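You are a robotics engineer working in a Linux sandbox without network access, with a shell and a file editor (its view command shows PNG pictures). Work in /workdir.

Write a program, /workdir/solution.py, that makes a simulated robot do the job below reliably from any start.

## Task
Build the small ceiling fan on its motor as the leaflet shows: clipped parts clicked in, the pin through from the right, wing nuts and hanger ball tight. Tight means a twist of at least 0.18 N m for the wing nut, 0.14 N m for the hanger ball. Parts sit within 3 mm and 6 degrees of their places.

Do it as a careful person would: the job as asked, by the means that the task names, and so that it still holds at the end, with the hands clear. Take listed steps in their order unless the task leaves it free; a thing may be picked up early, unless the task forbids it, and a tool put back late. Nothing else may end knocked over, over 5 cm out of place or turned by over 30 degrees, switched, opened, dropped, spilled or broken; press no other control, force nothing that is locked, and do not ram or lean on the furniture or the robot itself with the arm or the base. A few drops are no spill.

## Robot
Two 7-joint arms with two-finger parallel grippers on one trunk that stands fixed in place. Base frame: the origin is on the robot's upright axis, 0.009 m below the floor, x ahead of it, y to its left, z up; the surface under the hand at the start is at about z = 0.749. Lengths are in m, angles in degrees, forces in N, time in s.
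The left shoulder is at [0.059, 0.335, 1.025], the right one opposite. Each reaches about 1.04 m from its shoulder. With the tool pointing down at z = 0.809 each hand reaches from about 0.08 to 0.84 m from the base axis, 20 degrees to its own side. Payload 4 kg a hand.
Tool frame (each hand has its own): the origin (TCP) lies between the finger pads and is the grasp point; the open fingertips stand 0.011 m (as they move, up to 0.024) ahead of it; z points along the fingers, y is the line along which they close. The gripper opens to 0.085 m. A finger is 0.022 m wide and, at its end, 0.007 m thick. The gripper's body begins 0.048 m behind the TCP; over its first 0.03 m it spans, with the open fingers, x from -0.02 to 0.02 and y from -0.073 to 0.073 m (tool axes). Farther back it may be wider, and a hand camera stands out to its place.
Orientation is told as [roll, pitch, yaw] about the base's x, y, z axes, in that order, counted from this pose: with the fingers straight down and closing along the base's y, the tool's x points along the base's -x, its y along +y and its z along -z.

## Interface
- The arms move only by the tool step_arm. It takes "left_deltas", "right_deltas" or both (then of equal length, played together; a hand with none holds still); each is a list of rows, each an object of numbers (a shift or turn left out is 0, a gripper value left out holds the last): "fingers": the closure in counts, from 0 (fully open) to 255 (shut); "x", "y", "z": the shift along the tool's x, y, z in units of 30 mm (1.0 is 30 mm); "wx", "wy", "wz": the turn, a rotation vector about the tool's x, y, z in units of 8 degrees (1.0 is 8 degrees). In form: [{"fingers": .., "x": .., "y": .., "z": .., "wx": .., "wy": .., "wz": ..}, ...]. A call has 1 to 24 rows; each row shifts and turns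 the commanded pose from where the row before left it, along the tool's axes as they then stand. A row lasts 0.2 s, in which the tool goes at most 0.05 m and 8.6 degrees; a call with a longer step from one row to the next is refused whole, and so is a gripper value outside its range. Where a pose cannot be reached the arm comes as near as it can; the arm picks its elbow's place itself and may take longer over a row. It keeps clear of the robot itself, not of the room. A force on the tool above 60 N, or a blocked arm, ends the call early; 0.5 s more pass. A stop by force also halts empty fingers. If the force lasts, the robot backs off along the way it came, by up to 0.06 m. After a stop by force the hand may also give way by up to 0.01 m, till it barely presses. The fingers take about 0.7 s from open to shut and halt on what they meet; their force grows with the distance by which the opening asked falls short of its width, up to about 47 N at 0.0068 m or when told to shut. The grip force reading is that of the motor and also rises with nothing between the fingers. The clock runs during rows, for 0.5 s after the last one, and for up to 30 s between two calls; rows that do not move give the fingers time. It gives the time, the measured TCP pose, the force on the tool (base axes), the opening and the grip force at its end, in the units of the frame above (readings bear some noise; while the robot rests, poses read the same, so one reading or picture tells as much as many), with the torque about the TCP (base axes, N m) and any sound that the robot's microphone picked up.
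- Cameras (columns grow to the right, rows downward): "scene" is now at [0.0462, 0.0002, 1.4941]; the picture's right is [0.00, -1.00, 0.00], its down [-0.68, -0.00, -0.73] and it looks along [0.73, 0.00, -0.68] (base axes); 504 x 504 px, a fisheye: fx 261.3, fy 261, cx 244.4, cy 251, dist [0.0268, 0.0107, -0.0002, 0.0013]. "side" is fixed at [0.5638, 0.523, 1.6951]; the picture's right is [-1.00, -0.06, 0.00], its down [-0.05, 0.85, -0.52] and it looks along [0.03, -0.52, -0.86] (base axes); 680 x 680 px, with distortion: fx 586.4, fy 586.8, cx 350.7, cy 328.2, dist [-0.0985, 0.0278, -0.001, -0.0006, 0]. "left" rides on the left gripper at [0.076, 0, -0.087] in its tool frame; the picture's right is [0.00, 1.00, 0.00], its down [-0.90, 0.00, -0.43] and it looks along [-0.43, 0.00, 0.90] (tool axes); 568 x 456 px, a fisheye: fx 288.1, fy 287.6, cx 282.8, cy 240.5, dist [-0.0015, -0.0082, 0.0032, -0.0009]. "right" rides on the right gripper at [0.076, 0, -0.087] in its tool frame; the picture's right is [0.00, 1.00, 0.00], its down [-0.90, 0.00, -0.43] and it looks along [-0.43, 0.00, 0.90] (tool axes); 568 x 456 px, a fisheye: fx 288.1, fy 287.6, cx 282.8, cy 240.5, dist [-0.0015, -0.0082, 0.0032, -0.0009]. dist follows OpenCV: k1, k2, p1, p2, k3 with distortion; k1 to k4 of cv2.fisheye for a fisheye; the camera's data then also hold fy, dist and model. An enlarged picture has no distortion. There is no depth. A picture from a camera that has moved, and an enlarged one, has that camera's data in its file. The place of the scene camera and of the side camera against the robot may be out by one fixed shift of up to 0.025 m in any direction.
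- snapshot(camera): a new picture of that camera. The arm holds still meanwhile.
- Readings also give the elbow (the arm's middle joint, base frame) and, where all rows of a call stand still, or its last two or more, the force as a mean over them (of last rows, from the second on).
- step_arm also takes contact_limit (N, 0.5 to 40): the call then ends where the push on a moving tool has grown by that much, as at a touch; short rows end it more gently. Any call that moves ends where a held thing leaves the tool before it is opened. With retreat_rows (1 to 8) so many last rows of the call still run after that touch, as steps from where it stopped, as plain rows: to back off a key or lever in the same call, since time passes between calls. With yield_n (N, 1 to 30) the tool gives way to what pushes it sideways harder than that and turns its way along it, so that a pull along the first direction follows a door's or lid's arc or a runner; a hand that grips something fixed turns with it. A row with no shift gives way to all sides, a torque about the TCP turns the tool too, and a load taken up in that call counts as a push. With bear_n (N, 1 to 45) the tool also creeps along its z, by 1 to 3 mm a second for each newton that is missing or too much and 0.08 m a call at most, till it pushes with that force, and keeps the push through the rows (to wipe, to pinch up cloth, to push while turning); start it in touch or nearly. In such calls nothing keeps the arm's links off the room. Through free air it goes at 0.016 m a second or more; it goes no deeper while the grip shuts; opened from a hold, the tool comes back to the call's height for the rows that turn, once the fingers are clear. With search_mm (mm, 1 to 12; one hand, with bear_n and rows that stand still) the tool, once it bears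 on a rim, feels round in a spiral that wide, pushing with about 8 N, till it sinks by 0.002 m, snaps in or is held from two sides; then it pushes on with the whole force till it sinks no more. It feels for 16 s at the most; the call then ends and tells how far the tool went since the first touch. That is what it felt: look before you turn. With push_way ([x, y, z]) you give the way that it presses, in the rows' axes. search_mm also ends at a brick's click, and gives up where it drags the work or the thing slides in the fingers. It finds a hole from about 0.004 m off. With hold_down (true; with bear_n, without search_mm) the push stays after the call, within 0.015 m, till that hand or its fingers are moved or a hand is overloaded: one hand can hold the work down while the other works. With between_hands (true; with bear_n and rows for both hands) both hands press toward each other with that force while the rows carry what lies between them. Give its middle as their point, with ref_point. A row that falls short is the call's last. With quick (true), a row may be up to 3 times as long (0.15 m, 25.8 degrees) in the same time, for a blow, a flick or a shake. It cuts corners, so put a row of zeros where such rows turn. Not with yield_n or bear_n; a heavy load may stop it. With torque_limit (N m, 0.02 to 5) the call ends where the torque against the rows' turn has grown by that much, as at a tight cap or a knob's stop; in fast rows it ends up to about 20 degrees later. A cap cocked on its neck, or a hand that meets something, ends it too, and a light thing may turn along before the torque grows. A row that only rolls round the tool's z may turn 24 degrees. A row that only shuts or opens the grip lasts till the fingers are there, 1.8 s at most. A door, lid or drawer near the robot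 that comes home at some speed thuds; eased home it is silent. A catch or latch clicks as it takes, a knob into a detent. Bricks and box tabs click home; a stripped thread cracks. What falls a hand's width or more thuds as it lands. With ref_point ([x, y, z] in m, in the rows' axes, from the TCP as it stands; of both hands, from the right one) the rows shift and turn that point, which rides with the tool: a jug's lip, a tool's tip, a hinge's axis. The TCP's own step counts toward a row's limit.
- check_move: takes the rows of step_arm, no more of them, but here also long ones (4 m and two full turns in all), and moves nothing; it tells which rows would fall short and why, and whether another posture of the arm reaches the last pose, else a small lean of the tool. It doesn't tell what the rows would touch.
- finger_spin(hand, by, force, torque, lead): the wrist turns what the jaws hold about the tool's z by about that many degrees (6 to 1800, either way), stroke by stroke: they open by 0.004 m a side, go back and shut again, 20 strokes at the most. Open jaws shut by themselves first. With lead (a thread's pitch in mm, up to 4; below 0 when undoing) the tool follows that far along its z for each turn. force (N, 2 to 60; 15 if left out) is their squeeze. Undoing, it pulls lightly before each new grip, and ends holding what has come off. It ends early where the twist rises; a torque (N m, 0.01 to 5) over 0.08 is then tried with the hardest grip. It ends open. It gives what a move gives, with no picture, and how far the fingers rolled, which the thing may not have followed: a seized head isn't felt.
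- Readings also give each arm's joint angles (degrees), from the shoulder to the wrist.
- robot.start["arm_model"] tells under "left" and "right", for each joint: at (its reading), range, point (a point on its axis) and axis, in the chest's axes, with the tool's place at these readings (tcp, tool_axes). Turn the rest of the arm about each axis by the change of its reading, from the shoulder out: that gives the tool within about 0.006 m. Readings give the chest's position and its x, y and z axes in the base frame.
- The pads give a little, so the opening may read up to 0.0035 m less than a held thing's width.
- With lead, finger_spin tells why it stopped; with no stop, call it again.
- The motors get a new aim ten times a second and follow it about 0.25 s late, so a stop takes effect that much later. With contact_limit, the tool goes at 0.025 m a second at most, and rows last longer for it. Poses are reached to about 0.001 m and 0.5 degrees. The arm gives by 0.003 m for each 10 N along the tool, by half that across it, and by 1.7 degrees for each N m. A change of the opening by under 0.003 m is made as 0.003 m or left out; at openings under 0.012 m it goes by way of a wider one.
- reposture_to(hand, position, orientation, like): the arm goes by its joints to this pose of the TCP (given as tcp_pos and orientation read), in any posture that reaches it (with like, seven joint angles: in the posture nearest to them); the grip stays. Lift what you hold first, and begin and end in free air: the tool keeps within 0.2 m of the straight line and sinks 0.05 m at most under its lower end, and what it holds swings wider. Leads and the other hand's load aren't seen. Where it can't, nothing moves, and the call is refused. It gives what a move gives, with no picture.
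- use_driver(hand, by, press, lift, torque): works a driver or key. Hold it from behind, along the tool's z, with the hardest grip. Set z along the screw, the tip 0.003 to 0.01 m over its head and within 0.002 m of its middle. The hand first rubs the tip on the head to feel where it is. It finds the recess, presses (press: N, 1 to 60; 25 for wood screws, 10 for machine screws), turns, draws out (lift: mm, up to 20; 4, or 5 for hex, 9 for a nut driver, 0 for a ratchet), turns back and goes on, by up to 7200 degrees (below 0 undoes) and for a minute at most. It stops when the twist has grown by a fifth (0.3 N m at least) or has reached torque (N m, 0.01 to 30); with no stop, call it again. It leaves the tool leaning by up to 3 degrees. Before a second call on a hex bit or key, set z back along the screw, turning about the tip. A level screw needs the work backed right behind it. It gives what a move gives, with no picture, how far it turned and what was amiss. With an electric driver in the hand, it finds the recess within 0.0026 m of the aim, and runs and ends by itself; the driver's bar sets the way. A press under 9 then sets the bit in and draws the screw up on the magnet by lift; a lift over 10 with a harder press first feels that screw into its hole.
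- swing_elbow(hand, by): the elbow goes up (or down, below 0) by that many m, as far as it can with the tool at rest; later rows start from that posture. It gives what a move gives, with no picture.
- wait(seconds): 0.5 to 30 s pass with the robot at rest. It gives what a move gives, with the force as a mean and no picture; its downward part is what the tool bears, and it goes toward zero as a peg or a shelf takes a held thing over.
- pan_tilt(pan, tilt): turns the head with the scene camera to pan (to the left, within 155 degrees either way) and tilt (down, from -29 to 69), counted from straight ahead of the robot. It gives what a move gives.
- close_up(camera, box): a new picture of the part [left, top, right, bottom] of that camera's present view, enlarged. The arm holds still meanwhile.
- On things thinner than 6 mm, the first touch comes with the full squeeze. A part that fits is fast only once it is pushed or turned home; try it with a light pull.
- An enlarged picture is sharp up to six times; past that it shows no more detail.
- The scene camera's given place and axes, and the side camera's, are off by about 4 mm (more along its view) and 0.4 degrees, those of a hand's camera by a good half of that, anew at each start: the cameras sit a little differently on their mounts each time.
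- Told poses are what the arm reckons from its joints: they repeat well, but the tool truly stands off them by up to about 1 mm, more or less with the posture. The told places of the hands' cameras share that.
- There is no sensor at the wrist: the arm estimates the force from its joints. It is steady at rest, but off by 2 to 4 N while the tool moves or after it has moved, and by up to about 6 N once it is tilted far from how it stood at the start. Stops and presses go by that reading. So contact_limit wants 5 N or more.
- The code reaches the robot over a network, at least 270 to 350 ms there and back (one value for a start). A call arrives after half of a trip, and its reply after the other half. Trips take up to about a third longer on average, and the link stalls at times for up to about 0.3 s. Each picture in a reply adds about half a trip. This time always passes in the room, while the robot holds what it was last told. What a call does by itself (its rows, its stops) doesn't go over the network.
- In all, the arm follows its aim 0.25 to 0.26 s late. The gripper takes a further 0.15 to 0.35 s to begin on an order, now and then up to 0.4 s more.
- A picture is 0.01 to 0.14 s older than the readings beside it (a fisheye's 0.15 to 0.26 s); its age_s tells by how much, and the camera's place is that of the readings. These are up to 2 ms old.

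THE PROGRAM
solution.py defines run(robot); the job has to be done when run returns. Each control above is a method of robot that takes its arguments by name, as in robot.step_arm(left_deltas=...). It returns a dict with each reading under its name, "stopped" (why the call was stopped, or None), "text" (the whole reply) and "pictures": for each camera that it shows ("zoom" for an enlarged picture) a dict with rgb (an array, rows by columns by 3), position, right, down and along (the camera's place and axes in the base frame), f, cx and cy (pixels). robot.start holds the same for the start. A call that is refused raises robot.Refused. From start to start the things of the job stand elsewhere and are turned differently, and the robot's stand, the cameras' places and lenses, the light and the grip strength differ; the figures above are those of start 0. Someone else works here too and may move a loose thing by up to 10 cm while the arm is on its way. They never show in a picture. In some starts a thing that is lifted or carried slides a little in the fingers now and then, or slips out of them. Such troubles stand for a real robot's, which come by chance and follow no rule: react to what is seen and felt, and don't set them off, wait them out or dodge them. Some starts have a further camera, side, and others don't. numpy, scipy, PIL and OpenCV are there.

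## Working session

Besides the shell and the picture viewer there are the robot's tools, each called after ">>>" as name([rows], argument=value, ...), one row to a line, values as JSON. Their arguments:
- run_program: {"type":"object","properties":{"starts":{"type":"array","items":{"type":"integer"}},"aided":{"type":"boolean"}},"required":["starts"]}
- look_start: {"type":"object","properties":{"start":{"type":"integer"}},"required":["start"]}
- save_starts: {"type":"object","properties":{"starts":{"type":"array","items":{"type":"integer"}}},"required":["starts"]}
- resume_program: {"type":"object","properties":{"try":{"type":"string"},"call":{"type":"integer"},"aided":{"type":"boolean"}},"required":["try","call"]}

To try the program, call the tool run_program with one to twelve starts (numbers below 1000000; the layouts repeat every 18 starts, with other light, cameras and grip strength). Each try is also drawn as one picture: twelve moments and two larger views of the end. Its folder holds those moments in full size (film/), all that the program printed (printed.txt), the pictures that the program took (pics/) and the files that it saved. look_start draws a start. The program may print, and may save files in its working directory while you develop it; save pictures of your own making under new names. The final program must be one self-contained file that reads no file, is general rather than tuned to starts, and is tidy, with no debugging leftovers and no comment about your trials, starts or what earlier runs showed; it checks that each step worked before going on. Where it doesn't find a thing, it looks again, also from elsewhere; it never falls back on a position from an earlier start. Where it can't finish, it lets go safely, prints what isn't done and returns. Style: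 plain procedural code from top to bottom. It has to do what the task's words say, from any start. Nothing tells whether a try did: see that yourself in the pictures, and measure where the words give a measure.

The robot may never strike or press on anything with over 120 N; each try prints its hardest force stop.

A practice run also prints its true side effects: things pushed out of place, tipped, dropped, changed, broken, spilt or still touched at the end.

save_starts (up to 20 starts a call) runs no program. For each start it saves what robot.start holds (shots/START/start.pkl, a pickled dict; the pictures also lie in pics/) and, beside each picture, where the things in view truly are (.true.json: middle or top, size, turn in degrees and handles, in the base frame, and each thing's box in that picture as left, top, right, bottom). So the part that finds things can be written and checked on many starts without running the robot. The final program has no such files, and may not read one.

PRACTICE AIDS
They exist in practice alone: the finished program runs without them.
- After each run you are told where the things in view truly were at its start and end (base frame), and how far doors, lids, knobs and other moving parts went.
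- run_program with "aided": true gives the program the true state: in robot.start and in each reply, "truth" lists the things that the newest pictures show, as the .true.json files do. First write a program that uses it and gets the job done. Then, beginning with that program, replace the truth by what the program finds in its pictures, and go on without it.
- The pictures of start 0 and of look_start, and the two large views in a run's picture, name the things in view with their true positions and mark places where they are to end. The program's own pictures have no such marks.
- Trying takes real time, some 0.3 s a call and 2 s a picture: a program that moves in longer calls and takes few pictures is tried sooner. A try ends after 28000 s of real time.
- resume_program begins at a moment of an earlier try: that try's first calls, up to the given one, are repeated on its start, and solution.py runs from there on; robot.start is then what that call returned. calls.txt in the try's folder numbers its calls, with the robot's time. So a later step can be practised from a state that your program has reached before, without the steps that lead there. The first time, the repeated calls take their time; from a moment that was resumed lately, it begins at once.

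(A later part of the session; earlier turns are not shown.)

View /workdir/my/a.png

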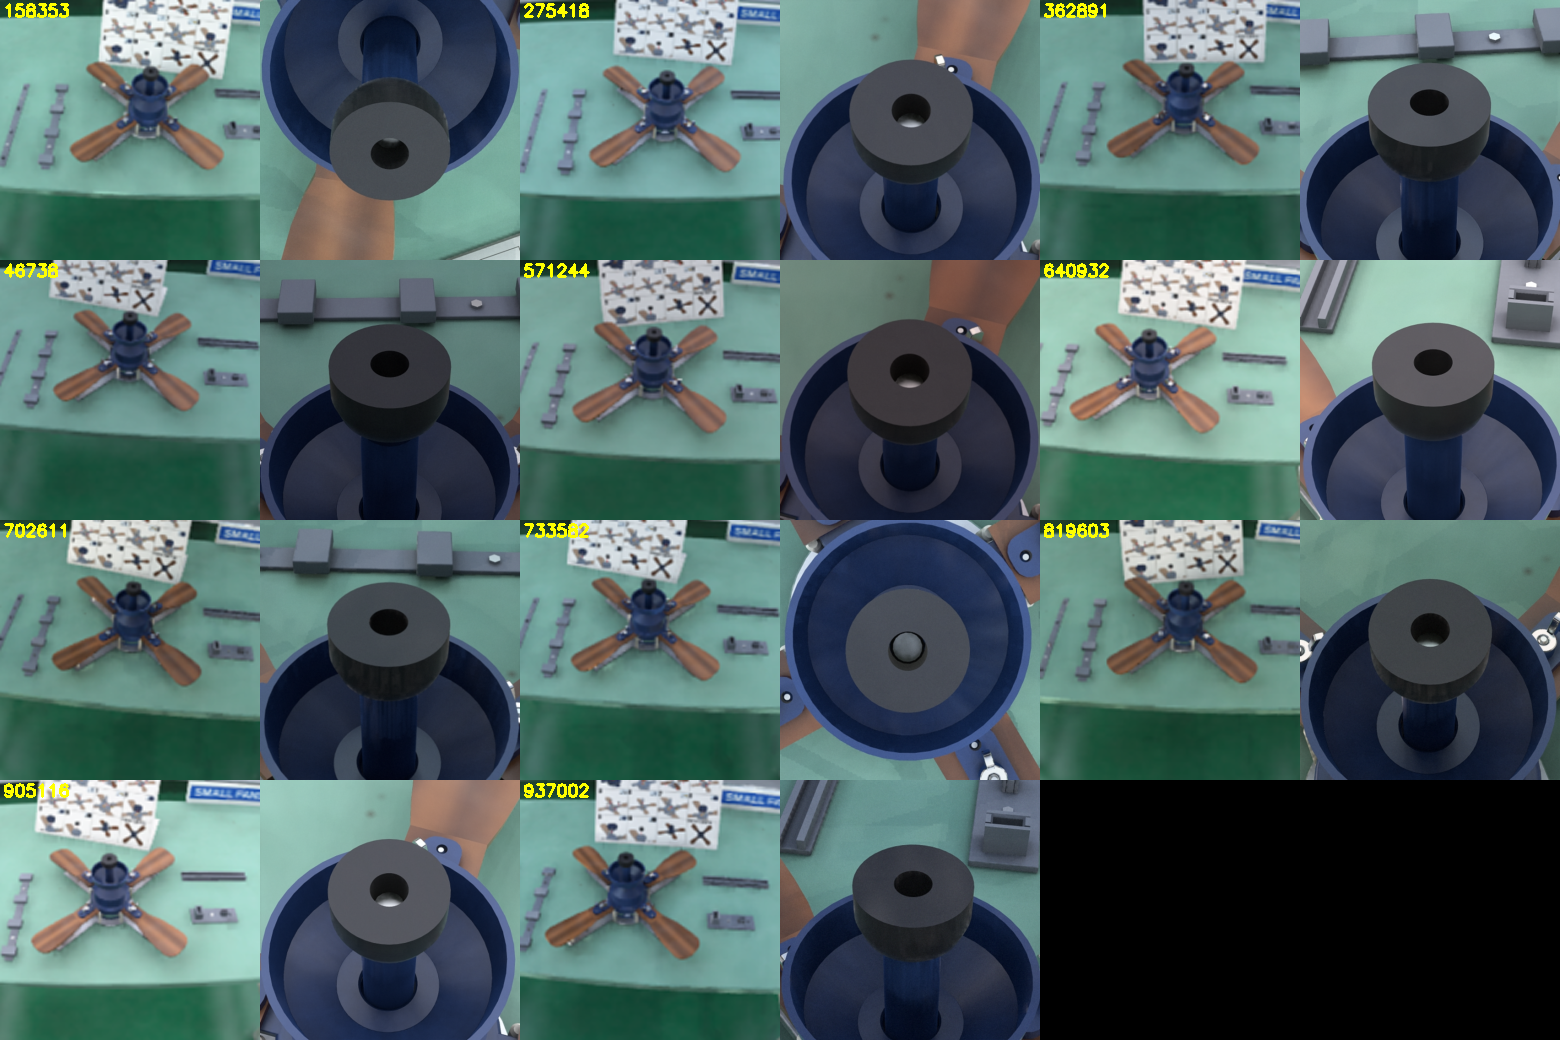

